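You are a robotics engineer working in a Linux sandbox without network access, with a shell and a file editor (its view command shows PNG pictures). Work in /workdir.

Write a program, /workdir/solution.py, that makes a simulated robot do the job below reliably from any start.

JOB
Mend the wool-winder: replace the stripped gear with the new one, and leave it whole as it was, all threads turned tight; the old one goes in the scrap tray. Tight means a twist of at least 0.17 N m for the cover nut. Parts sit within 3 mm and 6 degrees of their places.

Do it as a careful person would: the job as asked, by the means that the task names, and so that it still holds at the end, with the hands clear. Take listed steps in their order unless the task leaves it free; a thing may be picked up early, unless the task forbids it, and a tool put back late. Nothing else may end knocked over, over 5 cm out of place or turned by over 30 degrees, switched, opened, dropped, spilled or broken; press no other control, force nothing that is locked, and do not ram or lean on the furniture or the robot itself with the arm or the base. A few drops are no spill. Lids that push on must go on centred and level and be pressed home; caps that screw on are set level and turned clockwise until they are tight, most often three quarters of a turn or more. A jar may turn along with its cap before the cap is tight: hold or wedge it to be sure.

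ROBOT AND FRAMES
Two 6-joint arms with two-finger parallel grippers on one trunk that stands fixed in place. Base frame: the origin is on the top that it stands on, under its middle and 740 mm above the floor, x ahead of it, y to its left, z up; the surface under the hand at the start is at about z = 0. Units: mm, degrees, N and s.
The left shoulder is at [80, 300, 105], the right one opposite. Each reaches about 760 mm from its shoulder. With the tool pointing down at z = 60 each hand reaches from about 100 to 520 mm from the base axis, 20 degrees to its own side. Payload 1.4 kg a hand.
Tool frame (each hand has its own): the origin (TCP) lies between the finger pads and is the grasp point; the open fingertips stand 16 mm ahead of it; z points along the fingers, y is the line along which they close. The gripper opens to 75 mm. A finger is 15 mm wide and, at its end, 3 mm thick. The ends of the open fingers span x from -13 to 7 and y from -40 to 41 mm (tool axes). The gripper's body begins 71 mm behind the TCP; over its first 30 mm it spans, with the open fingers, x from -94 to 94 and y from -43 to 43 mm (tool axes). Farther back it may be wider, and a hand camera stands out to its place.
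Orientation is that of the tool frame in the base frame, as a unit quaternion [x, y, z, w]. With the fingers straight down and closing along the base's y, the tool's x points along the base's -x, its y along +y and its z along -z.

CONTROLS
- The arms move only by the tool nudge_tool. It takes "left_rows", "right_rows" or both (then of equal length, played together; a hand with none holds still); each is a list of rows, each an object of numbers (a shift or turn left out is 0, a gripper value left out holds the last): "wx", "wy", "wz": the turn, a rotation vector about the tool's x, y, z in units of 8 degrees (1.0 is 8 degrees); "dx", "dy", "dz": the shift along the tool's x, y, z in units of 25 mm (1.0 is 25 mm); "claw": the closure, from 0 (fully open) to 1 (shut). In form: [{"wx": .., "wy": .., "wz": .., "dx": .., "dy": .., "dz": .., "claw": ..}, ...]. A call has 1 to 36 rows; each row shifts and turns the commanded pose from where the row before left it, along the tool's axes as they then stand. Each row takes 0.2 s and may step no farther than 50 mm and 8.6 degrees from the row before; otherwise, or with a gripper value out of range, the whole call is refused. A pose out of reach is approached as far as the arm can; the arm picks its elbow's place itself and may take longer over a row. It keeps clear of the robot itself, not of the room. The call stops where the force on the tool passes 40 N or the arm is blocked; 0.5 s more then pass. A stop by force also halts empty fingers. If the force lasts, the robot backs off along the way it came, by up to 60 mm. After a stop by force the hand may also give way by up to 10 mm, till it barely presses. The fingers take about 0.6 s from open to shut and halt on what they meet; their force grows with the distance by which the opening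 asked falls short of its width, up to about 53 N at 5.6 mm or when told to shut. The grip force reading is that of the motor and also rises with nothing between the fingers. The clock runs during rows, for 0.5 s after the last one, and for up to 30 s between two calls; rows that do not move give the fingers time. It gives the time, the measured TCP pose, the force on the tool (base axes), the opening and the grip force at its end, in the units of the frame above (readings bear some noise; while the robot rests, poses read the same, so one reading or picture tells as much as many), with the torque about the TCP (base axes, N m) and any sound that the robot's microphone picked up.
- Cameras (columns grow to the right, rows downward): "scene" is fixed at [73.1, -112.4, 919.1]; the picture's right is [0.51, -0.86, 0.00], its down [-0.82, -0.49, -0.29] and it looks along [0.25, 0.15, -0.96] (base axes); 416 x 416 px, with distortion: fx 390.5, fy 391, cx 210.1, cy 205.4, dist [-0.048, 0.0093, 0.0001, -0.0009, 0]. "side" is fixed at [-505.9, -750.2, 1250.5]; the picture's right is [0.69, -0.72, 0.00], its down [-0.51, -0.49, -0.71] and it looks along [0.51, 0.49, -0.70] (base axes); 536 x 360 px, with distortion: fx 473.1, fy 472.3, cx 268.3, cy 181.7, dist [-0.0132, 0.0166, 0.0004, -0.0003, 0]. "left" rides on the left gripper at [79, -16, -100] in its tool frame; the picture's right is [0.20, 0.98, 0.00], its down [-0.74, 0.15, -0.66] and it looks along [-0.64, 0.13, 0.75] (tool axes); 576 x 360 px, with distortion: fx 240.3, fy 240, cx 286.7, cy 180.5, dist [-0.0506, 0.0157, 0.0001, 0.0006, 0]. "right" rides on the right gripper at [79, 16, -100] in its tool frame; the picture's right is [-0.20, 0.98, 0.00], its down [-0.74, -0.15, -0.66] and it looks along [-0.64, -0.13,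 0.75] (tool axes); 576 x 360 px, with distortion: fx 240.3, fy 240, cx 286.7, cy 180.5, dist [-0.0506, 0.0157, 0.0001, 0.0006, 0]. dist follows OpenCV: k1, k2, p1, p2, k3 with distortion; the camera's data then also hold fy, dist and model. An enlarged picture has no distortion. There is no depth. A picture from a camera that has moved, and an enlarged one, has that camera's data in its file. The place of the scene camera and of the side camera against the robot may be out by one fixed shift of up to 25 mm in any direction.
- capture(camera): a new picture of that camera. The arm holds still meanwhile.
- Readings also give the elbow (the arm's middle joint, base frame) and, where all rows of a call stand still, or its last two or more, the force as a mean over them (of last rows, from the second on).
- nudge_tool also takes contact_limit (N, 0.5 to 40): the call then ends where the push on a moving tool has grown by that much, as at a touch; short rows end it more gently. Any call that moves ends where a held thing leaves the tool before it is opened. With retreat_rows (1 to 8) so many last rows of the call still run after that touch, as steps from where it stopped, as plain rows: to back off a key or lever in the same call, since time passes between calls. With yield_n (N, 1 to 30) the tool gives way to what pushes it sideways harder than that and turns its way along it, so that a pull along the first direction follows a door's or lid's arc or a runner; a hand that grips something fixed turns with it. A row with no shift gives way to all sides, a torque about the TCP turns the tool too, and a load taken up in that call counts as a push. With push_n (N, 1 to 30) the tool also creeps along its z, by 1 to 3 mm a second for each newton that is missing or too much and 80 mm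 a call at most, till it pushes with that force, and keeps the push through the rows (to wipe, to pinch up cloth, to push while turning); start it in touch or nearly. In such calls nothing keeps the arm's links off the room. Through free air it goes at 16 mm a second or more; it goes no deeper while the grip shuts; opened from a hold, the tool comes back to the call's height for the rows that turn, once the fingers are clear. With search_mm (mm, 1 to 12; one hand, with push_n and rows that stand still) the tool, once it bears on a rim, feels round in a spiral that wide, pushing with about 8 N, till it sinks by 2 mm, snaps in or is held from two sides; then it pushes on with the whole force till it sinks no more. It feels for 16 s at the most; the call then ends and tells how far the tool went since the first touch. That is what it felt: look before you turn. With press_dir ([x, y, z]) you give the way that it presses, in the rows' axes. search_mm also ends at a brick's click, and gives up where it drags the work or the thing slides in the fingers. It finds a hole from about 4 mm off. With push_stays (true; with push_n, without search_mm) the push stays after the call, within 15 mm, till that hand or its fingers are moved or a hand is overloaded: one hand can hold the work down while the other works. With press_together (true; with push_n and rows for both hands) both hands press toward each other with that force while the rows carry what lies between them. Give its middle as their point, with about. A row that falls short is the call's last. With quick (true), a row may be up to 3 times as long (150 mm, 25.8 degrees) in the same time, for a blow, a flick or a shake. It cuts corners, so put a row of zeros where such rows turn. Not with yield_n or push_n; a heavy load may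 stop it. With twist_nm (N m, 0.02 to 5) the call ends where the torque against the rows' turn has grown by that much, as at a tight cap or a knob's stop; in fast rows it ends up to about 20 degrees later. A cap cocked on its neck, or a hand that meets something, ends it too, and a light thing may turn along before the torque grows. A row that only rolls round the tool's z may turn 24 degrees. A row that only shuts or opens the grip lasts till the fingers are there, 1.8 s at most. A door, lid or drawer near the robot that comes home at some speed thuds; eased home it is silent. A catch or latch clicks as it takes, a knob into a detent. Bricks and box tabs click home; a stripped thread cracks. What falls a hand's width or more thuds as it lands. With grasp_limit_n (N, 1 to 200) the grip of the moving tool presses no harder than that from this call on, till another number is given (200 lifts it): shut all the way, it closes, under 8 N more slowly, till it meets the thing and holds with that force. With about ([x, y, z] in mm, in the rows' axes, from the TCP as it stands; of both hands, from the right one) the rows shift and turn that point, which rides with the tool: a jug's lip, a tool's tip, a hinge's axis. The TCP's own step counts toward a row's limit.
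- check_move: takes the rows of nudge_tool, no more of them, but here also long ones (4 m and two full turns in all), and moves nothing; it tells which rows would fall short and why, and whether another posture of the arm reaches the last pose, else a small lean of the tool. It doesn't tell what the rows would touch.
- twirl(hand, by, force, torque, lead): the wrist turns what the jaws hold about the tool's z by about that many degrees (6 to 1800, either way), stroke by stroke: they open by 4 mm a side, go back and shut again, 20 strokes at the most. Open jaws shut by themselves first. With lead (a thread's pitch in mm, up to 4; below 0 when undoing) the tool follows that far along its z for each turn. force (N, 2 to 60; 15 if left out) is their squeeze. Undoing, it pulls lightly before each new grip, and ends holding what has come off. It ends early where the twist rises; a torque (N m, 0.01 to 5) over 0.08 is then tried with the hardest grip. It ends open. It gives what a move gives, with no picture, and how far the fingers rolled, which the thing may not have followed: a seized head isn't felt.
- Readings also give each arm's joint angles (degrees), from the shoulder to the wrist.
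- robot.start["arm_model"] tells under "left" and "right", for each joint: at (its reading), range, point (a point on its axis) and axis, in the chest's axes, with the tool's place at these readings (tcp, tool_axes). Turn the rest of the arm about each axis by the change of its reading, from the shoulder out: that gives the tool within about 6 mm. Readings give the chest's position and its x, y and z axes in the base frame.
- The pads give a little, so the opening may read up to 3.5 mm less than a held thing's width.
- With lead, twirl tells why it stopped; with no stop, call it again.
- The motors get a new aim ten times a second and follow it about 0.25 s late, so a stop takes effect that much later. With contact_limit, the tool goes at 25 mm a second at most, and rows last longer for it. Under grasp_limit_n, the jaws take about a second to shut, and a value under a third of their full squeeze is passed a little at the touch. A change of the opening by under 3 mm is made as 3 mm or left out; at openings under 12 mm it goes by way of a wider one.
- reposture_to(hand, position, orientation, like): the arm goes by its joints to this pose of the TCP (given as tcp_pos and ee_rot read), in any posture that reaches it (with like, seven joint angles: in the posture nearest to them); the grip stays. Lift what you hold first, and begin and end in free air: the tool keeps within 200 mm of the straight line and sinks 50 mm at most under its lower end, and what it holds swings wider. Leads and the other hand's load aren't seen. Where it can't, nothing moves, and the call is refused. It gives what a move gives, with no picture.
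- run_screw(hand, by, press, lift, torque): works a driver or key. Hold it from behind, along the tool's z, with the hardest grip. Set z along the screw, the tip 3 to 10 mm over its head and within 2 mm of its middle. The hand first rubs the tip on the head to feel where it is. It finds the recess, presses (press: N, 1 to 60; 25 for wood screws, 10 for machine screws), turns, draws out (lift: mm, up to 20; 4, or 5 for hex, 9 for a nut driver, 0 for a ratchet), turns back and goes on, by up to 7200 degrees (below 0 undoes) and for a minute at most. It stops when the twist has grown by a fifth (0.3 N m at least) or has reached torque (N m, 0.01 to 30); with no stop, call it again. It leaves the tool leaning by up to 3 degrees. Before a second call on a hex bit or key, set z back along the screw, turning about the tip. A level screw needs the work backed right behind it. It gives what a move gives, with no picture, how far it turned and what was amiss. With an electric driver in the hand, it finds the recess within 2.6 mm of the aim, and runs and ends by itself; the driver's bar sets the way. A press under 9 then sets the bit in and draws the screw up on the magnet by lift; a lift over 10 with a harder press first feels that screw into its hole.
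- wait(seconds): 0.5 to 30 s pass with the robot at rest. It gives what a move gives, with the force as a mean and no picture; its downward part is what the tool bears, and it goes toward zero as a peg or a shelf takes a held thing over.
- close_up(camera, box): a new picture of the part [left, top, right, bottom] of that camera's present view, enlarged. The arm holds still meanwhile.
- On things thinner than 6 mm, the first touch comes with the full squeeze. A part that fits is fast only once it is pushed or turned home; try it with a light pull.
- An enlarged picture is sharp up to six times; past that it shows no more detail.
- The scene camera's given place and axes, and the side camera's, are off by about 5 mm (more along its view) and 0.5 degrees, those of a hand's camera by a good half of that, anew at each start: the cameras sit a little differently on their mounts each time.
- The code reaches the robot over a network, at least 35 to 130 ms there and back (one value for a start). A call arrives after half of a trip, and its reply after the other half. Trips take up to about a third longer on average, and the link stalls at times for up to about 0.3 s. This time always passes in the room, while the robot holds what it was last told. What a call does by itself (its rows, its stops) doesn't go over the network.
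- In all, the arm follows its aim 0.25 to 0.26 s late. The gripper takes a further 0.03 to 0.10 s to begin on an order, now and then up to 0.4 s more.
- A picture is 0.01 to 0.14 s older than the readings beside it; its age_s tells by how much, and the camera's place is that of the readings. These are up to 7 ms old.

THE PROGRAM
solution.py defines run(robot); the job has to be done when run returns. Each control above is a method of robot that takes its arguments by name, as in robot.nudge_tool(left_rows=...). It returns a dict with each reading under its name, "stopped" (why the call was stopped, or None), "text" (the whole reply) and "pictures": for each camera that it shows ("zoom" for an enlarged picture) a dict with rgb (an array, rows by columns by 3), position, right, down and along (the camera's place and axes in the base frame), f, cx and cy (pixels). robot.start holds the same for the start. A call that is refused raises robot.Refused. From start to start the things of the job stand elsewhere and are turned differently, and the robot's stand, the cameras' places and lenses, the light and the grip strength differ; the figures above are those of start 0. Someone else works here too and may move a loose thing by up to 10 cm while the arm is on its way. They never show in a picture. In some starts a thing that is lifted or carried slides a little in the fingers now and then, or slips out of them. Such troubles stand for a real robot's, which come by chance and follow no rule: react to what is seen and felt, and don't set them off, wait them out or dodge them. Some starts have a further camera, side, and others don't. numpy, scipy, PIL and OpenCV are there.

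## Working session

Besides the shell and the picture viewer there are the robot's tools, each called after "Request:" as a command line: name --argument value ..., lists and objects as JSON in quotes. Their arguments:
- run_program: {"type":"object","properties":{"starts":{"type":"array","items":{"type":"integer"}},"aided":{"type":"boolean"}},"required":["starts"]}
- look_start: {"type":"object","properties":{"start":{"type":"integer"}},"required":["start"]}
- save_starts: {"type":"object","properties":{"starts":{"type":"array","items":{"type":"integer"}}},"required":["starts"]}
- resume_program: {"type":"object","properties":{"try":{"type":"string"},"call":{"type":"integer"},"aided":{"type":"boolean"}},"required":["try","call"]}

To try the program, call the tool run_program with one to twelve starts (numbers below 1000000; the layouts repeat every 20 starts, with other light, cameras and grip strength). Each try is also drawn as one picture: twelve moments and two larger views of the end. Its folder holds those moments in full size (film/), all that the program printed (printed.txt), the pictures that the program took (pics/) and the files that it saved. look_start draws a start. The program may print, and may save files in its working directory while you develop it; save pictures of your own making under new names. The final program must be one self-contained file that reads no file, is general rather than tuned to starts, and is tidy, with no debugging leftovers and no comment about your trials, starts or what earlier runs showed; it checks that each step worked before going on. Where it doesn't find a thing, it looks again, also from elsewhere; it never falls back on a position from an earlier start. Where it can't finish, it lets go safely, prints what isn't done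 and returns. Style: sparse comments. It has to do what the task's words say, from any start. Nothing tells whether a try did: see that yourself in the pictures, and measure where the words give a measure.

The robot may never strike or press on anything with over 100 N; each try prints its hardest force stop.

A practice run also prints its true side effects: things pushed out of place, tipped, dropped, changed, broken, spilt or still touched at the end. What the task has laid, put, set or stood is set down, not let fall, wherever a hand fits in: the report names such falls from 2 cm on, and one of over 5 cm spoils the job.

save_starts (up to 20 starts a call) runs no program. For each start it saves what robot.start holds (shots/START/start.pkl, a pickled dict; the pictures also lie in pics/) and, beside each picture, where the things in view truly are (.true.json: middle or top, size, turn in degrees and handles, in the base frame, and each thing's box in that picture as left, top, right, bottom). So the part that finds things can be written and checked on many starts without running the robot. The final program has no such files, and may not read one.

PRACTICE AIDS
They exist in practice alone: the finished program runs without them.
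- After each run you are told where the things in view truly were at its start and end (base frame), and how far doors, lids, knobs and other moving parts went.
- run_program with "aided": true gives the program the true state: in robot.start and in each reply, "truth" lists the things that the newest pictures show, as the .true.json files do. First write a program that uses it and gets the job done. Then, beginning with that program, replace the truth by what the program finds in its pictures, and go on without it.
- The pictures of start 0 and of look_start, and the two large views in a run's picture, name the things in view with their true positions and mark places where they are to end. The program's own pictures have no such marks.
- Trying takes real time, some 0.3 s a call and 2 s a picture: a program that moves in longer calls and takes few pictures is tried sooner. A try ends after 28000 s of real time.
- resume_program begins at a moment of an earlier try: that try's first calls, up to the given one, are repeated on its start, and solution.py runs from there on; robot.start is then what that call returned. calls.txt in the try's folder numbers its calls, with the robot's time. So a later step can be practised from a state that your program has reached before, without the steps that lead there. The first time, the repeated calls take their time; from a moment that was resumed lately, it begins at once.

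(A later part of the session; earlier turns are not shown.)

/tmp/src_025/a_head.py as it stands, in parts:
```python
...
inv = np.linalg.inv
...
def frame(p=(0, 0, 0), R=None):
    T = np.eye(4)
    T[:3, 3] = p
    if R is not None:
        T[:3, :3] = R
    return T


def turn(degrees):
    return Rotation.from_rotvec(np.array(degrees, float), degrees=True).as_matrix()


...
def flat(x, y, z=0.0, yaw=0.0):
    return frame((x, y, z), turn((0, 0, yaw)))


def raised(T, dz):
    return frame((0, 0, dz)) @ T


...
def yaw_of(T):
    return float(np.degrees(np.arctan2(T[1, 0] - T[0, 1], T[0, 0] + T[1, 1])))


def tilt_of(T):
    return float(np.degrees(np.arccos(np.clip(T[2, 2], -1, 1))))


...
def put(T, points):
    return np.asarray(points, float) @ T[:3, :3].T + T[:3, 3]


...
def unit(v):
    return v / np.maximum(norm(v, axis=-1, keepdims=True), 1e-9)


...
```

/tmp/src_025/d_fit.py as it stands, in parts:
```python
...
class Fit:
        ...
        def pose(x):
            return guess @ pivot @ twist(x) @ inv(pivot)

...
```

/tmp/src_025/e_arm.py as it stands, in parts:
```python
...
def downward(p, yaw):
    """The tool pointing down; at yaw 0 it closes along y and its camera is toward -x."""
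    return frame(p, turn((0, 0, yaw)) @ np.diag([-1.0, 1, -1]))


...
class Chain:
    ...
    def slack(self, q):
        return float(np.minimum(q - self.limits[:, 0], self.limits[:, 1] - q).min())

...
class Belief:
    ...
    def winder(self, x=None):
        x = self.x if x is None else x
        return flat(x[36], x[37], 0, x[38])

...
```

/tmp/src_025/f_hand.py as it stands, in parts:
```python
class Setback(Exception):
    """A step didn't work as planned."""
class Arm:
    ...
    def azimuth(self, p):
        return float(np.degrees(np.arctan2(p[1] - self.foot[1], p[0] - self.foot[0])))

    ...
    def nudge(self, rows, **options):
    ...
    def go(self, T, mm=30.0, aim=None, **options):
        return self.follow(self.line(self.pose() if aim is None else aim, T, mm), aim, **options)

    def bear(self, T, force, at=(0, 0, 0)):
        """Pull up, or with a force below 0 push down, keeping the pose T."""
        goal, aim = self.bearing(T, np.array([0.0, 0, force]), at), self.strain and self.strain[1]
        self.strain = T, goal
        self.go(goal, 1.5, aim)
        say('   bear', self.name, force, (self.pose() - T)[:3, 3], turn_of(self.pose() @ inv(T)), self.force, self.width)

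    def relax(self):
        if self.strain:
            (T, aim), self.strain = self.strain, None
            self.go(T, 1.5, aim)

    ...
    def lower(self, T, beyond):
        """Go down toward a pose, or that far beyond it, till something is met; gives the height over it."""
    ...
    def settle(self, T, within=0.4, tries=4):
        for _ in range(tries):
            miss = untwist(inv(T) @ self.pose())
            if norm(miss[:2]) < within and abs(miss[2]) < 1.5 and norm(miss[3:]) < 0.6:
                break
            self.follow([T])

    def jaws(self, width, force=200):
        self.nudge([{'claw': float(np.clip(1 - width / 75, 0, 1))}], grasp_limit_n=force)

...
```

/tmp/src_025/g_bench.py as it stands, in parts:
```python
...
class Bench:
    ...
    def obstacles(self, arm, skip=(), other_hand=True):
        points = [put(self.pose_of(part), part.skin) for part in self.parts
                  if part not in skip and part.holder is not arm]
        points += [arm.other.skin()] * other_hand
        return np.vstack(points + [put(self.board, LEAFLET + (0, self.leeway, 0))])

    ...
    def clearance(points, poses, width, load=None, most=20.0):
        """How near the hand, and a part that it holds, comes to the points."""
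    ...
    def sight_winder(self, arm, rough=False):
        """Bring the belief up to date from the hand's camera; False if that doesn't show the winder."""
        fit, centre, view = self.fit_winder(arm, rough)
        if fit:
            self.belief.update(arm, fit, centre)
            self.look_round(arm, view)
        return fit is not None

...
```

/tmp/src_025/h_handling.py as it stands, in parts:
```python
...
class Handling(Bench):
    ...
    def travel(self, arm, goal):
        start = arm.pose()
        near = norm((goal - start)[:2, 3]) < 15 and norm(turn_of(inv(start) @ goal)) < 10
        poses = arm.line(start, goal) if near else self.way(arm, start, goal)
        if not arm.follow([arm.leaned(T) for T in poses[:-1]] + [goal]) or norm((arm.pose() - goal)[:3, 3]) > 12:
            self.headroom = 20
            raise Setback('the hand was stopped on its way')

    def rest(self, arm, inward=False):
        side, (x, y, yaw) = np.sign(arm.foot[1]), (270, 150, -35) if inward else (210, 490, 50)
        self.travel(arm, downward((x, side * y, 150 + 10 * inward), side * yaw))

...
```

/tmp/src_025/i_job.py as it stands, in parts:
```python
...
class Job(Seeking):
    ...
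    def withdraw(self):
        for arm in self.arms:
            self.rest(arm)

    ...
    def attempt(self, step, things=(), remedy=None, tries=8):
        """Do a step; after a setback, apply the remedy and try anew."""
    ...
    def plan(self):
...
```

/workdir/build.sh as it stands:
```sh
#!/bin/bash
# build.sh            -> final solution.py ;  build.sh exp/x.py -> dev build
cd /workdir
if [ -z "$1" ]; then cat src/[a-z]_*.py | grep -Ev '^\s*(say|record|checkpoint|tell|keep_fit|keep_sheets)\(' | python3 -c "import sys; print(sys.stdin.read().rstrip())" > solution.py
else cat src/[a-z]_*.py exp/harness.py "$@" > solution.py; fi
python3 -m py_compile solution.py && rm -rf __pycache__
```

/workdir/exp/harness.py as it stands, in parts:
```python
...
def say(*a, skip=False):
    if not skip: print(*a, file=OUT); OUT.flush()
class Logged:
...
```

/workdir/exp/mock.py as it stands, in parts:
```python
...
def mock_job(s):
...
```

```bash
cd /workdir; cat > /tmp/hp2.py <<'E'
import sys
sys.argv=sys.argv[:1]+[]
exec(open('/workdir/exp/mock.py').read())
class Done(Exception): pass
for s in map(int,os.environ['S'].split()):
    job=mock_job(s); job.withdraw(); out=[]
    P=job.plan(); P[1][1](*P[1][2:])
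    hp=job.hold_poses
    def spy(arm,spots,hands):
        for spot in eval(os.environ['SP']):
            f=[x for x in hp(arm,[spot],hands) if x[1]>24]
            if f:
                m,room,T,tip=f[0]; Z=(inv(job.belief.winder())@T)[:3,2]
                out.append('n%3d m%.2f r%2.0f l%2.0f from%4.0f y%4.1f'%(len(f),m,room,180-tilt_of(T),np.degrees(np.arctan2(-Z[1],-Z[0])),T[2,1]))
            else: out.append('NONE'.ljust(33))
        raise Done
    job.hold_poses=spy
    try: P[2][1](*P[2][2:])
    except Done: pass
    print('%2d'%s,'%4.0f'%yaw_of(job.belief.winder()),' | '.join(out)); sys.stdout.flush()
E
export SP="[(50,-31,19.7),(70,-31,19.7),(90,-31,19.7),(70,31,19.7),(76,0,62.4)]" OMP_NUM_THREADS=1; (S="0 2 4 6 8 10 12 14 16 18" python3 /tmp/hp2.py > /tmp/m1.txt 2>&1 &  S="1 3 5 7 9 11 13 15 17 19" python3 /tmp/hp2.py > /tmp/m2.txt 2>&1; wait); sort -n /tmp/m1.txt /tmp/m2.txt
```

```text
 0  -67 n  5 m0.50 r30 l60 from -57 y 0.9 | n 15 m0.54 r31 l60 from -59 y 0.9 | n 48 m0.68 r32 l50 from -81 y 0.8 | NONE                              | n 21 m0.72 r29 l40 from -21 y 0.4
 1 -125 n  3 m0.37 r31 l60 from -25 y-0.8 | n  9 m0.42 r27 l50 from -45 y-0.8 | n 26 m0.54 r32 l60 from -44 y-0.7 | n 10 m0.51 r31 l50 from  48 y 0.7 | n 59 m0.80 r32 l40 from  12 y-0.6
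 2 -100 n  1 m0.39 r31 l60 from -19 y-0.8 | n  6 m0.46 r32 l50 from -20 y-0.7 | n 13 m0.55 r25 l50 from -41 y-0.7 | n  2 m0.26 r40 l60 from  32 y 0.9 | n 20 m0.70 r34 l50 from -24 y-0.8
 3  -87 n  2 m0.47 r25 l60 from -34 y-0.8 | n  7 m0.40 r45 l60 from -16 y-0.9 | n 27 m0.53 r29 l50 from -38 y-0.7 | NONE                              | n 14 m0.60 r28 l50 from   0 y-0.7
 4  -68 n  3 m0.53 r29 l60 from -58 y 0.9 | n  8 m0.56 r30 l60 from -61 y 0.9 | n 36 m0.68 r30 l50 from -43 y 0.7 | NONE                              | n 24 m0.78 r28 l30 from  -4 y 0.4
 5  -73 n 10 m0.49 r25 l60 from -43 y-0.8 | n 14 m0.56 r34 l60 from -45 y-0.8 | n 42 m0.61 r29 l50 from -28 y-0.6 | NONE                              | n 24 m0.76 r33 l40 from  -9 y 0.4
 6  -54 NONE                              | n  7 m0.55 r28 l60 from -77 y 0.9 | n 30 m0.66 r34 l50 from -60 y 0.8 | NONE                              | n 12 m0.63 r29 l50 from -39 y 0.5
 7  -87 n  4 m0.25 r24 l60 from -90 y-0.8 | n  8 m0.44 r31 l50 from -32 y-0.7 | n 38 m0.54 r32 l60 from -95 y-0.8 | NONE                              | n 27 m0.86 r30 l30 from   2 y 0.5
 8  -75 n  3 m0.38 r26 l60 from -49 y 0.9 | n  8 m0.49 r26 l60 from -51 y-0.8 | n 35 m0.68 r34 l50 from -53 y 0.8 | NONE                              | n 15 m0.66 r32 l50 from -34 y 0.5
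 9  -89 n  1 m0.36 r30 l60 from -23 y-0.8 | n  9 m0.42 r29 l50 from -24 y-0.7 | n 26 m0.58 r31 l60 from -45 y-0.8 | NONE                              | n 17 m0.70 r31 l50 from -28 y-0.8
10  -58 n  4 m0.34 r27 l60 from -26 y-0.7 | n  6 m0.58 r30 l60 from -48 y 0.8 | n 28 m0.59 r29 l50 from -31 y-0.7 | NONE                              | n 20 m0.74 r30 l40 from -10 y 0.4
11 -124 n  3 m0.37 r28 l60 from -28 y-0.8 | n  9 m0.43 r24 l60 from -27 y-0.6 | n 27 m0.53 r30 l60 from -47 y-0.7 | n 14 m0.56 r48 l60 from  45 y 0.8 | n 59 m0.80 r31 l40 from   9 y-0.6
12  -90 n  3 m0.41 r27 l60 from -29 y-0.8 | n  6 m0.43 r34 l60 from -30 y-0.8 | n 33 m0.56 r29 l60 from -31 y-0.7 | NONE                              | n 17 m0.68 r33 l50 from -14 y-0.8
13  -92 n  1 m0.41 r33 l60 from -14 y-0.8 | n  5 m0.44 r31 l60 from -34 y-0.8 | n 24 m0.55 r29 l50 from -35 y-0.7 | n  1 m0.32 r27 l50 from  38 y 0.8 | n 21 m0.78 r30 l40 from   2 y-0.6
14 -130 n  5 m0.54 r32 l60 from -48 y-0.7 | n 12 m0.54 r40 l60 from -48 y-0.7 | n 29 m0.64 r31 l50 from -47 y-0.7 | n  7 m0.49 r35 l60 from  62 y 0.7 | n 31 m0.78 r29 l40 from   8 y-0.6
15  -79 n  3 m0.43 r27 l60 from -30 y-0.8 | n  7 m0.45 r33 l60 from -32 y-0.8 | n 34 m0.56 r28 l60 from -33 y-0.7 | NONE                              | n 13 m0.68 r31 l50 from -16 y-0.8
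16  -67 NONE                              | n  5 m0.56 r25 l50 from -59 y 0.8 | n 36 m0.66 r29 l50 from -62 y 0.8 | NONE                              | n 12 m0.64 r29 l50 from -42 y 0.5
17 -102 n  1 m0.41 r33 l60 from -14 y-0.8 | n  6 m0.48 r31 l60 from -35 y-0.8 | n 27 m0.56 r29 l50 from -36 y-0.7 | n  2 m0.31 r37 l60 from  37 y 0.9 | n 22 m0.76 r29 l40 from   1 y-0.6
18 -117 n  9 m0.53 r32 l60 from -59 y-0.8 | n 15 m0.54 r36 l60 from -59 y-0.7 | n 30 m0.62 r29 l40 from -59 y-0.6 | n  5 m0.50 r38 l60 from  53 y 0.7 | n 33 m0.71 r28 l40 from -23 y-0.6
19  -93 n  1 m0.42 r33 l60 from -17 y-0.9 | n  4 m0.50 r30 l60 from -39 y-0.8 | n 15 m0.59 r26 l50 from -41 y-0.7 | NONE                              | n 15 m0.60 r33 l60 from -44 y 0.9
```

```bash
cd /workdir; cat > exp/e13.py <<'E'


# practice only: many holds on the nut, to learn when the fingertip catches
def run(robot):
    job = Job(Logged(robot)); t0 = time.time(); steps = job.plan()
    rng = np.random.default_rng(int(np.asarray(robot.start['pictures']['left']['rgb']).sum()))
    for s in steps[:2]:
        if not job.attempt(s[1], s[2:], job.recover, 3): return
    job.rest(job.left); arm = job.right; arm.jaws(0, 20)
    def truth(): return [t['centre'][:2] + [t['yaw']] for t in job.robot.last['truth'] if 'base' in t['name']]
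    def trial():
        W = job.belief.winder(); points = job.obstacles(arm)
        for _ in range(200):
            lean, roll, swing = rng.choice([40, 50, 50]), rng.choice([100, 100, 100, 75, -100, -100, -75, -50, -50]), rng.choice([-20, 0, 20])
            off = rng.uniform(-5, 5, 2); spot = put(W, (76 + off[0], off[1], 62.4))
            R = turn((0, 0, arm.azimuth(spot) + swing)) @ turn((0, -lean, 0)) @ downward(spot, roll - swing)[:3, :3]
            tip = np.r_[np.clip(-30 * R[2, :2], (-4, -2.5), (5, 2.5)), 16]; T = frame(spot - R @ tip, R)
            if job.clearance(points[points[:, 2] > 66], [raised(T, -4), raised(T, 10), raised(T, 30)], 0) > 8 and min(arm.slack(T, 0), arm.slack(raised(T, 30), 0)) > 6: break
        job.travel(arm, raised(T, 25)); job.sight_winder(arm)
        T = job.belief.winder() @ inv(W) @ T
        arm.go(raised(T, 6)); arm.settle(raised(T, 6), 0.8)
        h = arm.lower(T, 7)
        if abs(h) > 5: arm.go(raised(T, 25)); raise Setback('missed')
        T = arm.pose(); at = put(inv(job.belief.winder()) @ T, tip) - (76, 0, 62.4)
        for force in (12, 24): arm.bear(T, -force, tip)
        sank = (arm.pose() - T)[2, 3]
        arm.nudge([{'dz': 0.0}] * 15)
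        arm.relax(); start = arm.pose(); log = []
        def up():
            arm.go(frame(arm.pose()[:3, 3] + (0, 0, 8), start[:3, :3]) @ flat(0, 0, 2), 2)
            return (arm.pose() - start)[2, 3]
        def free():
            rises = [up(), up()]; log.append('%.1f,%.1f' % tuple(rises))
            return rises[1] - rises[0] > 3 and rises[1] > 5
        moves = {'roll+': lambda P: P[:3, 2] * 15, 'roll-': lambda P: P[:3, 2] * -15, 'yaw+': lambda P: (0, 0, 12), 'yaw-': lambda P: (0, 0, -12),
                 'upright': lambda P: unit(np.cross(P[:3, 2], (0, 0, -1))) * 12, 'flatter': lambda P: unit(np.cross(P[:3, 2], (0, 0, -1))) * -12}
        order = list(rng.permutation(list(moves))) * 3
        while not free() and order:
            k = order.pop(0); P = arm.pose(); c = frame(put(P, tip)); log.append(k); g = 1 + 0.5 * (len(order) < 12)
            arm.go(raised(c @ frame(R=turn(g * np.array(moves[k](P)))) @ inv(c) @ P, 7) @ flat(0, 0, 2), 2)
        say('TRIAL lean %d roll %d swing %d' % (lean, roll, swing), 'dir', T[2, :2], 'off', off, 'at', at, 'sank %.1f' % sank, 'STUCK' * (len(log) > 1), *log, truth())
        if not order: raise KeyError
        arm.go(raised(start, 30))
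    while time.time() - t0 < 42 * 60:
        try: job.attempt(trial, tries=1)
        except KeyError: break
print = lambda *a, _p=print, **k: _p(*a, **k) if 'file' in k else None
checkpoint = lambda *a: None
E
./build.sh exp/e13.py; python3 - <<'E'
import json,glob
fs=sorted(glob.glob('/workdir/runs/025_start65/pics/*_left.json'),key=lambda f:int(f.split('/')[-1].split('_')[0]))
print([(f.split('/')[-1][:4],[int(v) for v in json.load(open(f))['position']]) for f in fs if json.load(open(f))['position'][2]>245])
E
```

```text
[('008_', [151, 386, 252]), ('019_', [148, 207, 254]), ('024_', [112, 155, 260]), ('030_', [256, 193, 254]), ('051_', [188, 53, 250]), ('076_', [185, 54, 250]), ('125_', [157, 189, 255]), ('146_', [157, 188, 254]), ('166_', [158, 188, 256]), ('186_', [156, 187, 257]), ('1146', [177, 99, 246])]
```

Request:
run_program --starts '[142,149,152,153,159,146]' --aided true

```text
start 142: the program ran to its end; ended at 1208 s after 568 calls; force stops 0; side effects: none; picture: runs/026_start142/film.png
truly, at the start (base frame, mm): winder base middle [298.0, 108.0, 52.0], turned -100.0 degrees; gear cover middle [301.0, 122.0, 48.0], turned -100.0 degrees; drive gear middle [307.0, 159.0, 38.0], turned -100.0 degrees; new gear middle [248.0, -284.0, 15.0], turned 46.0 degrees; cover nut middle [317.0, 212.0, 53.0], turned -100.0 degrees; cover nut middle [285.0, 33.0, 53.0], turned -100.0 degrees; hand wheel middle [307.0, 159.0, 65.0], turned -100.0 degrees; winding cone middle [294.0, 85.0, 84.0], turned -89.0 degrees; scrap top [196.0, -122.0, 10.0], turned 112.0 degrees; winder leaflet middle [583.0, -78.0, 133.0], turned -89.0 degrees; scrap tray middle [196.0, -122.0, 17.0], turned 112.0 degrees; project board middle [317.0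, -46.0, 3.0], turned -91.0 degrees
truly, at the end (base frame, mm): winder base middle [278.0, 73.0, 52.0], turned -106.0 degrees; gear cover middle [282.0, 88.0, 48.0], turned -106.0 degrees; drive gear middle [292.0, 123.0, 38.0], turned -107.0 degrees; new gear middle [248.0, -284.0, 15.0], turned 46.0 degrees; spindle gear middle [272.0, 51.0, 38.0], turned -87.0 degrees; cover nut middle [307.0, 175.0, 53.0], turned -105.0 degrees; cover nut middle [257.0, 0.0, 53.0], turned -95.0 degrees; hand wheel middle [292.0, 123.0, 65.0], turned -107.0 degrees; winding cone middle [228.0, 293.0, 44.0], turned -89.0 degrees; scrap top [196.0, -122.0, 10.0], turned 112.0 degrees; project board middle [317.0, -45.0, 3.0], turned -91.0 degrees; scrap tray middle [196.0, -122.0, 17.0], turned 112.0 degrees; winder leaflet middle [583.0, -78.0, 133.0], turned -89.0 degrees

start 149: the program ran to its end; ended at 1187 s after 548 calls; force stops 0; side effects: none; picture: runs/026_start149/film.png
truly, at the start (base frame, mm): winder base middle [281.0, 212.0, 52.0], turned -89.0 degrees; gear cover middle [281.0, 227.0, 48.0], turned -89.0 degrees; drive gear middle [280.0, 264.0, 38.0], turned -89.0 degrees; new gear middle [264.0, -209.0, 15.0], turned -101.0 degrees; cover nut middle [279.0, 318.0, 53.0], turned -89.0 degrees; cover nut middle [282.0, 136.0, 53.0], turned -89.0 degrees; hand wheel middle [280.0, 264.0, 65.0], turned -89.0 degrees; winding cone middle [281.0, 189.0, 84.0], turned -78.0 degrees; scrap top [166.0, -118.0, 10.0], turned -113.0 degrees; winder leaflet middle [580.0, 130.0, 133.0], turned -90.0 degrees; project board middle [313.0, 38.0, 3.0], turned -92.0 degrees; scrap tray middle [166.0, -118.0, 17.0], turned -113.0 degrees
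truly, at the end (base frame, mm): winder base middle [270.0, 198.0, 52.0], turned -93.0 degrees; gear cover middle [271.0, 213.0, 48.0], turned -93.0 degrees; drive gear middle [273.0, 250.0, 38.0], turned -93.0 degrees; new gear middle [264.0, -209.0, 15.0], turned -101.0 degrees; spindle gear middle [269.0, 175.0, 38.0], turned -82.0 degrees; cover nut middle [275.0, 304.0, 53.0], turned -92.0 degrees; cover nut middle [267.0, 122.0, 53.0], turned -91.0 degrees; hand wheel middle [273.0, 250.0, 65.0], turned -93.0 degrees; winding cone middle [351.0, 10.0, 44.0], turned -77.0 degrees; stripped gear middle [270.0, 206.0, 29.0], turned -85.0 degrees; scrap top [166.0, -118.0, 10.0], turned -113.0 degrees; project board middle [314.0, 40.0, 3.0], turned -92.0 degrees; scrap tray middle [165.0, -118.0, 17.0], turned -113.0 degrees; winder leaflet middle [580.0, 130.0, 133.0], turned -90.0 degrees

start 152: the program ran to its end; ended at 1183 s after 522 calls; force stops 2, the hardest at 40 N; side effects: none; picture: runs/026_start152/film.png
truly, at the start (base frame, mm): winder base middle [334.0, 187.0, 52.0], turned -90.0 degrees; gear cover middle [334.0, 202.0, 48.0], turned -90.0 degrees; drive gear middle [334.0, 239.0, 38.0], turned -90.0 degrees; new gear middle [186.0, -96.0, 15.0], turned -55.0 degrees; cover nut middle [333.0, 293.0, 53.0], turned -90.0 degrees; cover nut middle [335.0, 111.0, 53.0], turned -90.0 degrees; hand wheel middle [334.0, 239.0, 65.0], turned -90.0 degrees; winding cone middle [334.0, 164.0, 84.0], turned -78.0 degrees; scrap top [352.0, -218.0, 10.0], turned -89.0 degrees; scrap tray middle [352.0, -218.0, 17.0], turned -89.0 degrees; winder leaflet middle [572.0, 159.0, 133.0], turned -86.0 degrees; project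 board middle [285.0, 75.0, 3.0], turned -89.0 degrees
truly, at the end (base frame, mm): winder base middle [303.0, 152.0, 52.0], turned -101.0 degrees; gear cover middle [305.0, 166.0, 48.0], turned -101.0 degrees; drive gear middle [312.0, 203.0, 38.0], turned -102.0 degrees; new gear middle [186.0, -96.0, 15.0], turned -55.0 degrees; spindle gear middle [298.0, 129.0, 38.0], turned -92.0 degrees; cover nut middle [323.0, 256.0, 53.0], turned -101.0 degrees; cover nut middle [288.0, 77.0, 53.0], turned -104.0 degrees; hand wheel middle [312.0, 203.0, 65.0], turned -102.0 degrees; winding cone middle [233.0, 387.0, 44.0], turned -78.0 degrees; stripped gear middle [304.0, 159.0, 29.0], turned -94.0 degrees; scrap top [352.0, -219.0, 10.0], turned -89.0 degrees; project board middle [286.0, 75.0, 3.0], turned -89.0 degrees; winder leaflet middle [572.0, 159.0, 133.0], turned -86.0 degrees; scrap tray middle [352.0, -219.0, 17.0], turned -89.0 degrees

start 153: the program ran to its end; ended at 1249 s after 573 calls; force stops 4, the hardest at 40 N; side effects: ww nut1 is still touched; picture: runs/026_start153/film.png
truly, at the start (base frame, mm): winder base middle [221.0, 203.0, 52.0], turned -92.0 degrees; gear cover middle [221.0, 218.0, 48.0], turned -92.0 degrees; drive gear middle [222.0, 255.0, 38.0], turned -92.0 degrees; new gear middle [198.0, 12.0, 15.0], turned 102.0 degrees; cover nut middle [224.0, 309.0, 53.0], turned -92.0 degrees; cover nut middle [218.0, 127.0, 53.0], turned -92.0 degrees; hand wheel middle [222.0, 255.0, 65.0], turned -92.0 degrees; winding cone middle [220.0, 180.0, 84.0], turned -81.0 degrees; scrap top [373.0, -257.0, 10.0], turned -86.0 degrees; scrap tray middle [373.0, -257.0, 17.0], turned -86.0 degrees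; winder leaflet middle [580.0, 80.0, 133.0], turned -90.0 degrees; project board middle [291.0, 33.0, 3.0], turned -86.0 degrees
truly, at the end (base frame, mm): winder base middle [203.0, 173.0, 68.0], turned -100.0 degrees; gear cover middle [205.0, 187.0, 63.0], turned -100.0 degrees; drive gear middle [211.0, 222.0, 48.0], turned -103.0 degrees; new gear middle [198.0, 12.0, 15.0], turned 102.0 degrees; spindle gear middle [199.0, 149.0, 57.0], turned -88.0 degrees; cover nut middle [220.0, 277.0, 56.0], turned -99.0 degrees; cover nut middle [190.0, 99.0, 79.0], turned -94.0 degrees; hand wheel middle [212.0, 226.0, 74.0], turned -103.0 degrees; winding cone middle [329.0, 361.0, 44.0], turned -81.0 degrees; stripped gear middle [203.0, 177.0, 44.0], turned -92.0 degrees; scrap top [373.0, -257.0, 10.0], turned -86.0 degrees; project board middle [292.0, 34.0, 3.0], turned -86.0 degrees; winder leaflet middle [580.0, 80.0, 133.0], turned -90.0 degrees; scrap tray middle [373.0, -257.0, 17.0], turned -86.0 degrees

start 159: the program ran to its end; ended at 1239 s after 552 calls; force stops 0; side effects: none; picture: runs/026_start159/film.png
truly, at the start (base frame, mm): winder base middle [332.0, 29.0, 52.0], turned -93.0 degrees; gear cover middle [333.0, 44.0, 48.0], turned -93.0 degrees; drive gear middle [335.0, 80.0, 38.0], turned -93.0 degrees; new gear middle [320.0, -195.0, 15.0], turned -105.0 degrees; cover nut middle [338.0, 134.0, 53.0], turned -93.0 degrees; cover nut middle [327.0, -47.0, 53.0], turned -93.0 degrees; hand wheel middle [335.0, 80.0, 65.0], turned -93.0 degrees; winding cone middle [330.0, 6.0, 84.0], turned -82.0 degrees; scrap top [173.0, 7.0, 10.0], turned 86.0 degrees; winder leaflet middle [583.0, 106.0, 133.0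], turned -89.0 degrees; project board middle [316.0, 55.0, 3.0], turned -89.0 degrees; scrap tray middle [172.0, 7.0, 17.0], turned 86.0 degrees
truly, at the end (base frame, mm): winder base middle [312.0, 7.0, 52.0], turned -102.0 degrees; gear cover middle [316.0, 22.0, 48.0], turned -102.0 degrees; drive gear middle [324.0, 58.0, 38.0], turned -104.0 degrees; new gear middle [320.0, -195.0, 15.0], turned -105.0 degrees; spindle gear middle [307.0, -16.0, 38.0], turned -89.0 degrees; cover nut middle [335.0, 111.0, 53.0], turned -102.0 degrees; cover nut middle [296.0, -67.0, 53.0], turned -91.0 degrees; hand wheel middle [324.0, 58.0, 65.0], turned -104.0 degrees; winding cone middle [373.0, 244.0, 44.0], turned -82.0 degrees; stripped gear middle [314.0, 14.0, 29.0], turned -94.0 degrees; scrap top [172.0, 7.0, 10.0], turned 86.0 degrees; project board middle [316.0, 55.0, 3.0], turned -89.0 degrees; scrap tray middle [171.0, 7.0, 16.0], turned 86.0 degrees; winder leaflet middle [583.0, 106.0, 133.0], turned -89.0 degrees

start 146: the program ran to its end; ended at 1193 s after 501 calls; force stops 0; side effects: none; picture: runs/026_start146/film.png
truly, at the start (base frame, mm): winder base middle [309.0, 81.0, 52.0], turned -54.0 degrees; gear cover middle [301.0, 93.0, 48.0], turned -54.0 degrees; drive gear middle [279.0, 123.0, 38.0], turned -54.0 degrees; new gear middle [242.0, -216.0, 15.0], turned 160.0 degrees; cover nut middle [247.0, 167.0, 53.0], turned -54.0 degrees; cover nut middle [354.0, 20.0, 53.0], turned -54.0 degrees; hand wheel middle [279.0, 123.0, 65.0], turned -54.0 degrees; winding cone middle [323.0, 63.0, 84.0], turned -43.0 degrees; scrap top [377.0, -281.0, 10.0], turned -90.0 degrees; scrap tray middle [377.0,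 -281.0, 17.0], turned -90.0 degrees; winder leaflet middle [579.0, 66.0, 133.0], turned -90.0 degrees; project board middle [319.0, 14.0, 3.0], turned -90.0 degrees
truly, at the end (base frame, mm): winder base middle [304.0, 73.0, 52.0], turned -58.0 degrees; gear cover middle [296.0, 86.0, 48.0], turned -58.0 degrees; drive gear middle [276.0, 117.0, 38.0], turned -59.0 degrees; new gear middle [242.0, -216.0, 15.0], turned 160.0 degrees; spindle gear middle [316.0, 54.0, 38.0], turned -47.0 degrees; cover nut middle [248.0, 164.0, 53.0], turned -58.0 degrees; cover nut middle [344.0, 9.0, 53.0], turned -54.0 degrees; hand wheel middle [276.0, 117.0, 65.0], turned -59.0 degrees; winding cone middle [385.0, 324.0, 44.0], turned -43.0 degrees; stripped gear middle [300.0, 79.0, 29.0], turned -51.0 degrees; scrap top [377.0, -281.0, 10.0], turned -90.0 degrees; project board middle [319.0, 14.0, 3.0], turned -90.0 degrees; winder leaflet middle [579.0, 66.0, 133.0], turned -90.0 degrees; scrap tray middle [377.0, -281.0, 17.0], turned -90.0 degrees
```

```bash
cd /workdir; grep -c TRIAL runs/026*/dev.txt; grep -h SETBACK runs/026*/dev.txt | sort | uniq -c; grep -h TRIAL runs/026*/dev.txt | awk '{k=$3" "$5-$7; n[k]++; if ($0 ~ /STUCK/) s[k]++} END{for (k in n) print k, s[k]+0"/"n[k]}' | sort -n -k1 -k2 | paste - - - - - -; grep -h STUCK runs/026*/dev.txt | sed 's/  */ /g; s/TRIAL //; s/off \[[^]]*\]//' | cut -c1-230
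```

```text
runs/026_start142/dev.txt:28
runs/026_start146/dev.txt:25
runs/026_start149/dev.txt:26
runs/026_start152/dev.txt:25
runs/026_start153/dev.txt:27
runs/026_start159/dev.txt:26
      4 SETBACK the hand was stopped on its way 
40 -100 0/3	40 -80 0/3	40 -55 0/2	40 -50 0/8	40 -30 0/6	40 55 0/2
40 75 0/3	40 80 0/11	40 95 0/1	40 100 0/11	40 120 0/10	50 -120 2/2
50 -100 0/6	50 -80 1/6	50 -55 0/4	50 -50 2/4	50 -30 0/6	50 55 0/3
50 75 1/1	50 80 1/14	50 95 5/7	50 100 12/22	50 120 8/22	
lean 50 roll 100 swing 0 dir [ 0.14 -0.77]  at [-3.01 1.14 0.26] sank -11.2 STUCK 1.2,1.4 flatter 2.5,2.7 roll- 36.7,42.9 [[291.0, 95.0, -102.0]]
lean 50 roll 100 swing 0 dir [ 0.14 -0.77]  at [-6.68 2.51 -0.04] sank -9.9 STUCK 0.9,1.5 yaw+ 2.1,2.8 flatter 3.9,7.4 [[283.0, 79.0, -104.0]]
lean 50 roll 100 swing -20 dir [ 0.39 -0.69]  at [-5.93 1.6 0.72] sank -8.4 STUCK 1.4,4.8 upright 19.0,26.1 [[278.0, 73.0, -106.0]]
lean 50 roll 100 swing 0 dir [ 0.14 -0.77]  at [-4.09 -0.36 0.33] sank -11.5 STUCK 1.2,1.5 yaw+ 1.1,1.8 upright 38.6,46.8 [[304.0, 74.0, -58.0]]
lean 50 roll 100 swing -20 dir [ 0.38 -0.69]  at [1.48 4.87 0.98] sank -9.8 STUCK 1.3,4.4 flatter 15.7,22.4 [[303.0, 73.0, -58.0]]
lean 50 roll 100 swing -20 dir [ 0.39 -0.67]  at [1.02 1.75 0.52] sank -9.2 STUCK 1.3,4.6 roll- 18.0,23.6 [[304.0, 73.0, -58.0]]
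lean 50 roll -100 swing 20 dir [0.39 0.69]  at [-4.04 3.01 0.58] sank -8.3 STUCK 1.2,4.2 roll- 16.9,23.2 [[303.0, 73.0, -58.0]]
lean 50 roll 100 swing -20 dir [ 0.39 -0.68]  at [-1.63 4.78 0.61] sank -10.2 STUCK 1.2,4.3 roll+ 16.7,23.7 [[303.0, 73.0, -58.0]]
lean 50 roll -50 swing 0 dir [-0.5 0.61]  at [-6.58 2.84 0.08] sank -10.8 STUCK 0.6,3.8 upright 17.8,23.7 [[304.0, 73.0, -58.0]]
lean 50 roll -100 swing 20 dir [0.39 0.69]  at [-6.09 -0.76 0.37] sank -7.4 STUCK 1.3,4.7 yaw- 18.7,24.0 [[304.0, 73.0, -58.0]]
lean 50 roll 75 swing -20 dir [ 0.07 -0.78]  at [-0.63 5.68 0.19] sank -6.9 STUCK 1.7,0.9 upright 22.1,29.1 [[277.0, 210.0, -90.0]]
lean 50 roll 100 swing 0 dir [ 0.13 -0.77]  at [-3.89 -1.8 -0.95] sank -10.9 STUCK 1.5,2.1 yaw+ 2.5,3.2 roll- 41.1,48.0 [[272.0, 200.0, -92.0]]
lean 50 roll 100 swing -20 dir [ 0.38 -0.68]  at [-1.91 3.11 -0.06] sank -8.8 STUCK 1.5,4.3 roll+ 18.2,23.9 [[272.0, 200.0, -92.0]]
lean 50 roll 100 swing -20 dir [ 0.39 -0.68]  at [-1.33 0.06 -0.55] sank -8.7 STUCK 1.1,4.7 flatter 15.7,22.8 [[272.0, 200.0, -92.0]]
lean 50 roll 100 swing 0 dir [ 0.14 -0.77]  at [-2.21 5.36 -0.24] sank -10.9 STUCK 1.3,1.9 roll- 20.9,28.0 [[270.0, 197.0, -93.0]]
lean 50 roll 100 swing 0 dir [ 0.13 -0.78]  at [-0.43 3.49 0.68] sank -12.3 STUCK 1.4,2.4 roll+ 18.5,26.6 [[331.0, 185.0, -91.0]]
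lean 50 roll -100 swing -20 dir [-0.12 0.77]  at [ 1.26 6.82 -0.22] sank -11.4 STUCK 1.4,2.0 roll+ 3.0,3.7 upright 40.9,47.7 [[323.0, 170.0, -94.0]]
lean 50 roll 100 swing -20 dir [ 0.38 -0.69]  at [-3.73 3.98 0.55] sank -9.1 STUCK 1.6,4.8 yaw- 17.6,23.9 [[309.0, 164.0, -99.0]]
lean 50 roll 75 swing -20 dir [ 0.06 -0.78]  at [-0.83 6.09 -0.34] sank -8.2 STUCK 1.0,2.0 yaw- 3.3,4.0 flatter 6.3,10.9 [[301.0, 153.0, -102.0]]
lean 50 roll 75 swing -20 dir [ 0.06 -0.78]  at [ 1.74 -3.51 -0.45] sank -8.4 STUCK 1.5,1.7 roll+ 14.2,20.0 [[302.0, 152.0, -101.0]]
lean 50 roll 100 swing 0 dir [ 0.14 -0.77]  at [-2.7 0.33 1.26] sank -11.6 STUCK 1.3,1.6 roll- 18.7,25.0 [[219.0, 199.0, -93.0]]
lean 50 roll 75 swing 0 dir [-0.2 -0.77]  at [-4.38 1.19 2.54] sank -2.4 STUCK 1.4,2.4 roll+ 19.3,26.1 [[216.0, 197.0, -94.0]]
lean 50 roll 75 swing -20 dir [ 0.06 -0.79]  at [-0.14 2.5 1.96] sank -1.5 STUCK 1.2,2.2 upright 21.7,28.6 [[214.0, 194.0, -95.0]]
lean 50 roll 100 swing 20 dir [-0.12 -0.77]  at [-6.74 4.54 0.5 ] sank -12.1 STUCK 1.4,4.5 roll+ 18.0,25.1 [[214.0, 194.0, -95.0]]
lean 50 roll 100 swing 0 dir [ 0.13 -0.77]  at [-2.64 2.49 0.55] sank -10.8 STUCK 1.4,2.1 upright 21.1,28.2 [[212.0, 190.0, -95.0]]
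lean 50 roll 75 swing -20 dir [ 0.07 -0.77]  at [-4.09 -1.23 1.28] sank -1.2 STUCK 1.4,2.1 yaw- 3.5,4.2 roll+ 5.4,15.8 [[205.0, 182.0, -99.0]]
lean 50 roll 100 swing 0 dir [ 0.13 -0.78]  at [-5.38 -2.68 2.15] sank -8.5 STUCK 1.2,1.6 yaw- 2.7,3.4 yaw+ 4.6,11.8 [[200.0, 168.0, -101.0]]
lean 50 roll 100 swing -20 dir [ 0.38 -0.69]  at [-4.31 3.92 0.97] sank -9.9 STUCK 1.3,4.5 yaw- 16.7,24.2 [[333.0, 30.0, -93.0]]
lean 50 roll 100 swing 0 dir [ 0.14 -0.78]  at [-6.62 1.13 2.1 ] sank -11.1 STUCK 1.2,1.9 yaw+ 2.8,2.9 roll- 47.7,53.5 [[327.0, 21.0, -96.0]]
lean 50 roll -50 swing 0 dir [-0.51 0.61]  at [-7.74 4.15 0.55] sank -9.8 STUCK 1.5,4.2 upright 18.9,24.8 [[328.0, 21.0, -96.0]]
lean 50 roll 100 swing 0 dir [ 0.14 -0.77]  at [-4.88 5.01 0.04] sank -10.4 STUCK 1.4,1.7 flatter 2.6,3.3 upright 36.5,43.8 [[318.0, 11.0, -100.0]]
lean 50 roll 100 swing 0 dir [ 0.14 -0.78]  at [-4.03 1. 1.11] sank -9.4 STUCK 1.5,1.9 upright 29.6,35.9 [[312.0, 7.0, -102.0]]
```

```bash
cd /workdir && ls && wc -l src/* && cat build.sh && cat src/f_hand.py
```

```text
build.sh
exp
mont.py
pics
runs
shots
show.sh
solution.py
src
start0
    74 src/a_head.py
   163 src/b_shapes.py
    64 src/c_model.py
   218 src/d_fit.py
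    12 src/d_marks.py
    70 src/d_outline.py
   129 src/e_arm.py
   213 src/f_hand.py
   220 src/g_bench.py
   327 src/h_handling.py
   250 src/h_seeking.py
   393 src/i_job.py
  2133 total
#!/bin/bash
# build.sh            -> final solution.py ;  build.sh exp/x.py -> dev build
cd /workdir
if [ -z "$1" ]; then cat src/[a-z]_*.py | grep -Ev '^\s*(say|record|checkpoint|tell|keep_fit|keep_sheets)\(' | python3 -c "import sys; print(sys.stdin.read().rstrip())" > solution.py
else cat src/[a-z]_*.py exp/harness.py "$@" > solution.py; fi
python3 -m py_compile solution.py && rm -rf __pycache__
class Setback(Exception):
    """A step didn't work as planned."""


class Arm:
    """Takes and gives poses as the tool truly stands, so far as the belief knows it."""

    def __init__(self, robot, belief, name):
        self.robot, self.belief, self.name, self.slot = robot, belief, name, 18 * (name == 'right')
        self.chain = Chain(robot.start['arm_model'][name], np.array(robot.start['chest position']))
        self.foot = self.chain.points[0, :2]
        self.other, self.held, self.gripped, self.strain, self.heard = None, None, 0.0, None, ''
        self.note(robot.start)
        self.lens = View(robot.start['pictures'][name])
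        self.mount = self.camera_seat = inv(self.read) @ self.lens.T

    def note(self, reply):
        mine = {key[len(self.name) + 1:]: value for key, value in reply.items() if key.startswith(self.name + '_')}
        self.read = frame(mine['tcp_pos'], Rotation.from_quat(mine['ee_rot']).as_matrix())
        self.q, self.width = np.array(mine['joint angles'])[JOINTS], mine['grip_width']
        self.force, self.torque = np.array(mine.get('mean force', mine['force'])), np.array(mine['wrist_torque'])
        self.stopped = reply['stopped']
        self.heard += reply.get('heard') or ''
        if f'{self.name} hand' in (self.stopped or ''):
            self.strain = None

    def emptied(self):
        return self.held is not None and self.width < self.gripped - 4.5

    def pose(self):
        return self.belief.tool(self, self.read, self.q)

    def camera(self):
        return self.pose() @ self.belief.seat(self)

    def skin(self):
        return put(self.pose(), hand_skin(round(self.width)))

    def lowest(self, T, load=None):
        """The least height of the hand at a pose, and of a part that it holds."""
        points = [solid.points for solid in hand_solids(round(self.width))]
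        return put(T, np.vstack(points + ([put(load.T, load.skin)] if load else [])))[:, 2].min()

    def azimuth(self, p):
        return float(np.degrees(np.arctan2(p[1] - self.foot[1], p[0] - self.foot[0])))

    def off_shoulder(self, T, width):
        """How far the hand and its camera keep from the arm's own shoulder at a pose."""
        shoulder = put(inv(T) @ flat(*self.foot, 118, self.azimuth(put(T, (-44, 0, -150)))), (12, 0, 0))
        body = np.maximum(np.abs(shoulder - (-27, 0, -80)) - (17, width / 2, 6), 0)
        return min(norm(body) - 84, norm(shoulder - self.mount[:3, 3]) - 75)

    def slack(self, T, width):
        """How far, at a pose, the joints keep from their limits and the hand from the shoulder."""
        q, offsets = self.chain.solve(T), self.belief.x[self.slot:self.slot + 6]
        return -1.0 if q is None else min(self.chain.slack(q - offsets), self.off_shoulder(T, width))

    def leaned(self, T):
        """The pose, leaning outward as far as it has to for the wrist to get there."""
        outward = turn((0, 0, self.azimuth(T[:3, 3])))[:, 1]
        for lean in range(0, 60, 3):
            leaning = frame(T[:3, 3], turn(-lean * outward) @ T[:3, :3])
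            q = self.chain.solve(leaning)
            if q is not None and q[3] - self.belief.x[self.slot + 3] < self.chain.limits[3, 1] - 3:
                return leaning
        return T

    def line(self, A, B, mm=30.0, degrees=8.0):
        """Poses from A to B, swinging round the arm's foot and rolling the way that the wrist can."""
        def numbers(T):
            tilt = unit(np.cross((0, 0, -1), T[:3, 2])) * (180 - tilt_of(T))
            yaw = tool_yaw(frame(R=turn(-tilt)) @ T)
            azimuth = self.azimuth(T[:3, 3])
            return np.r_[azimuth, norm(T[:2, 3] - self.foot), T[2, 3], tilt[:2], azimuth + wrap(yaw - azimuth)]

        def pose(azimuth, radius, z, tilt_x, tilt_y, yaw):
            return frame(put(flat(*self.foot, z, azimuth), (radius, 0, 0)),
                         turn((tilt_x, tilt_y, 0)) @ downward((0, 0, 0), yaw)[:3, :3])

        a, b = numbers(A), numbers(B)
        count = int(max(norm((B - A)[:3, 3]) / mm, norm((b - a)[3:]) / degrees)) + 2
        steps = np.r_[0.5, np.ones(count - 2), 0.5]
        return [pose(*v) for v in a + np.outer(np.cumsum(steps) / steps.sum(), b - a)]

    def through(self, corners):
        return [T for A, B in zip(corners, corners[1:]) if norm(untwist(inv(A) @ B)) > 0.1 for T in self.line(A, B)]

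    def reading_for(self, T, q):
        read = T
        for _ in range(2):
            q = self.chain.solve(read, q)
            if q is None:
                raise Setback('a pose is out of reach')
            read = read @ inv(self.belief.tool(self, read, q)) @ T
        return read, q

    def bearing(self, T, force, at=(0, 0, 0)):
        """Where to aim the soft joints so that the tool, held at T, bears with this force at a point of its own."""
        q = self.chain.solve(T, self.q)
        reached, axes, points = self.chain.forward(q)
        torques = np.cross(axes, put(T, at) - points) @ force / 1000
        return self.chain.forward(q + np.degrees(torques / STIFFNESS))[0] @ inv(reached) @ T

    def nudge(self, rows, **options):
        for first in range(0, len(rows), 36):
            reply = self.robot.nudge_tool(**{self.name + '_rows': rows[first:first + 36]}, **options)
            self.note(reply)
            self.other.note(reply)
            if self.emptied():
                raise Setback(f'the {self.held.name} has slipped out')
            if self.stopped:
                return False
        return True

    def rows(self, poses, aim=None, split=True):
        """Rows through the poses, from where the tool is or else from where it was last aimed."""
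        last, q = (self.read, self.q) if aim is None else self.reading_for(aim, self.q)
        rows = []
        for T in poses:
            read, q = self.reading_for(T, q)
            read = self.chain.eased(read, q)
            step = untwist(inv(last) @ read) / (25, 25, 25, 8, 8, 8)
            count = int(split * max(norm(step[:3]) / 1.95, norm(step[3:]) / 1.07)) + 1
            rows += [dict(zip(('dx', 'dy', 'dz', 'wx', 'wy', 'wz'), map(float, step / count)))] * count
            last = read
        return rows

    def follow(self, poses, aim=None, **options):
        return self.nudge(self.rows(poses, aim), **options)

    def go(self, T, mm=30.0, aim=None, **options):
        return self.follow(self.line(self.pose() if aim is None else aim, T, mm), aim, **options)

    def bear(self, T, force, at=(0, 0, 0)):
        """Pull up, or with a force below 0 push down, keeping the pose T."""
        goal, aim = self.bearing(T, np.array([0.0, 0, force]), at), self.strain and self.strain[1]
        self.strain = T, goal
        self.go(goal, 1.5, aim)
        say('   bear', self.name, force, (self.pose() - T)[:3, 3], turn_of(self.pose() @ inv(T)), self.force, self.width)

    def relax(self):
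        if self.strain:
            (T, aim), self.strain = self.strain, None
            self.go(T, 1.5, aim)

    def draw_off(self):
        """Leave what the tool bears on; fingertips that have caught in it are rolled free."""
        self.relax()
        start = self.pose()
        for roll in (0, 0, 15, -15, 20, -20):
            self.go(frame(self.pose()[:3, 3] + (0, 0, 8), start[:3, :3]) @ flat(0, 0, 2, roll), 2)
            say('   draw off', roll, (self.pose() - start)[:3, 3], self.force)
            if (self.pose() - start)[2, 3] > 3.5:
                break
        self.go(backed(raised(start, 10), 15), 4)

    def lower(self, T, beyond):
        """Go down toward a pose, or that far beyond it, till something is met; gives the height over it."""
        height = np.inf
        for _ in range(4):
            met = not self.go(raised(T, -beyond), 1.2, contact_limit=5)
            height, before = (self.pose() - T)[2, 3], height
            say('   lower', (self.pose() - T)[:3, 3], turn_of(self.pose() @ inv(T)), self.force, met)
            if not met or height < 1 or before - height < 1:
                break
        return height

    def feel_down(self, T, within):
        """Bearing on a rim over a pose, feel for the hole; False if the tool doesn't get that near its height."""
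        for _ in range(3):
            self.nudge([{'dz': 0.0}] * 2, push_n=5, search_mm=5)
            if self.lower(raised(self.pose(), (T - self.pose())[2, 3]), 2) < within:
                return True
        return False

    def settle(self, T, within=0.4, tries=4):
        for _ in range(tries):
            miss = untwist(inv(T) @ self.pose())
            if norm(miss[:2]) < within and abs(miss[2]) < 1.5 and norm(miss[3:]) < 0.6:
                break
            self.follow([T])

    def jaws(self, width, force=200):
        self.nudge([{'claw': float(np.clip(1 - width / 75, 0, 1))}], grasp_limit_n=force)

    def look(self, spots=(), whole=True):
        """Pictures of the hand's camera: the whole view and an enlarged one of each (point, size) in it."""
        views = [View(self.robot.capture(camera=self.name)['pictures'][self.name])] if whole else []
        back, size = inv(self.camera()), self.lens.size
        for point, mm in spots:
            P = put(back, point)
            uv = self.lens.project(P)
            if P[2] > 30 and self.lens.inside(uv, -20):
                half = size * np.clip(mm * self.lens.f / P[2] / size[1], 1 / 6, 0.7) / 2
                uv = np.clip(uv, half, size - half)
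                box = [int(v) for v in np.r_[uv - half, uv + half]]
                views.append(View(self.robot.close_up(camera=self.name, box=box)['pictures']['zoom']))
        if views:
            self.read = views[-1].T @ inv(self.mount)
        return views

    def find_fingertips(self):
        """The camera's true seat, from the open fingertips in its view."""
        tool = self.pose()
        views = self.look([(put(tool, (0, side * self.width / 2, 6)), 50) for side in (-1, 1)])
        fit = Fit(views, fingertips(self.width), inv(self.camera_seat), [3, 3, 3, 0.3, 0.3, 0.3], (), (0, 0, 10))
        say('tips', '%.2f %.2f' % (fit.match_of(fit.solid == 0), fit.match_of(fit.solid == 1)), inv(fit.T)[:3, 3])
        found = min(fit.match_of(fit.solid == side) for side in (0, 1)) > 0.65
        if found:
            self.camera_seat = inv(fit.T)
        return found
```

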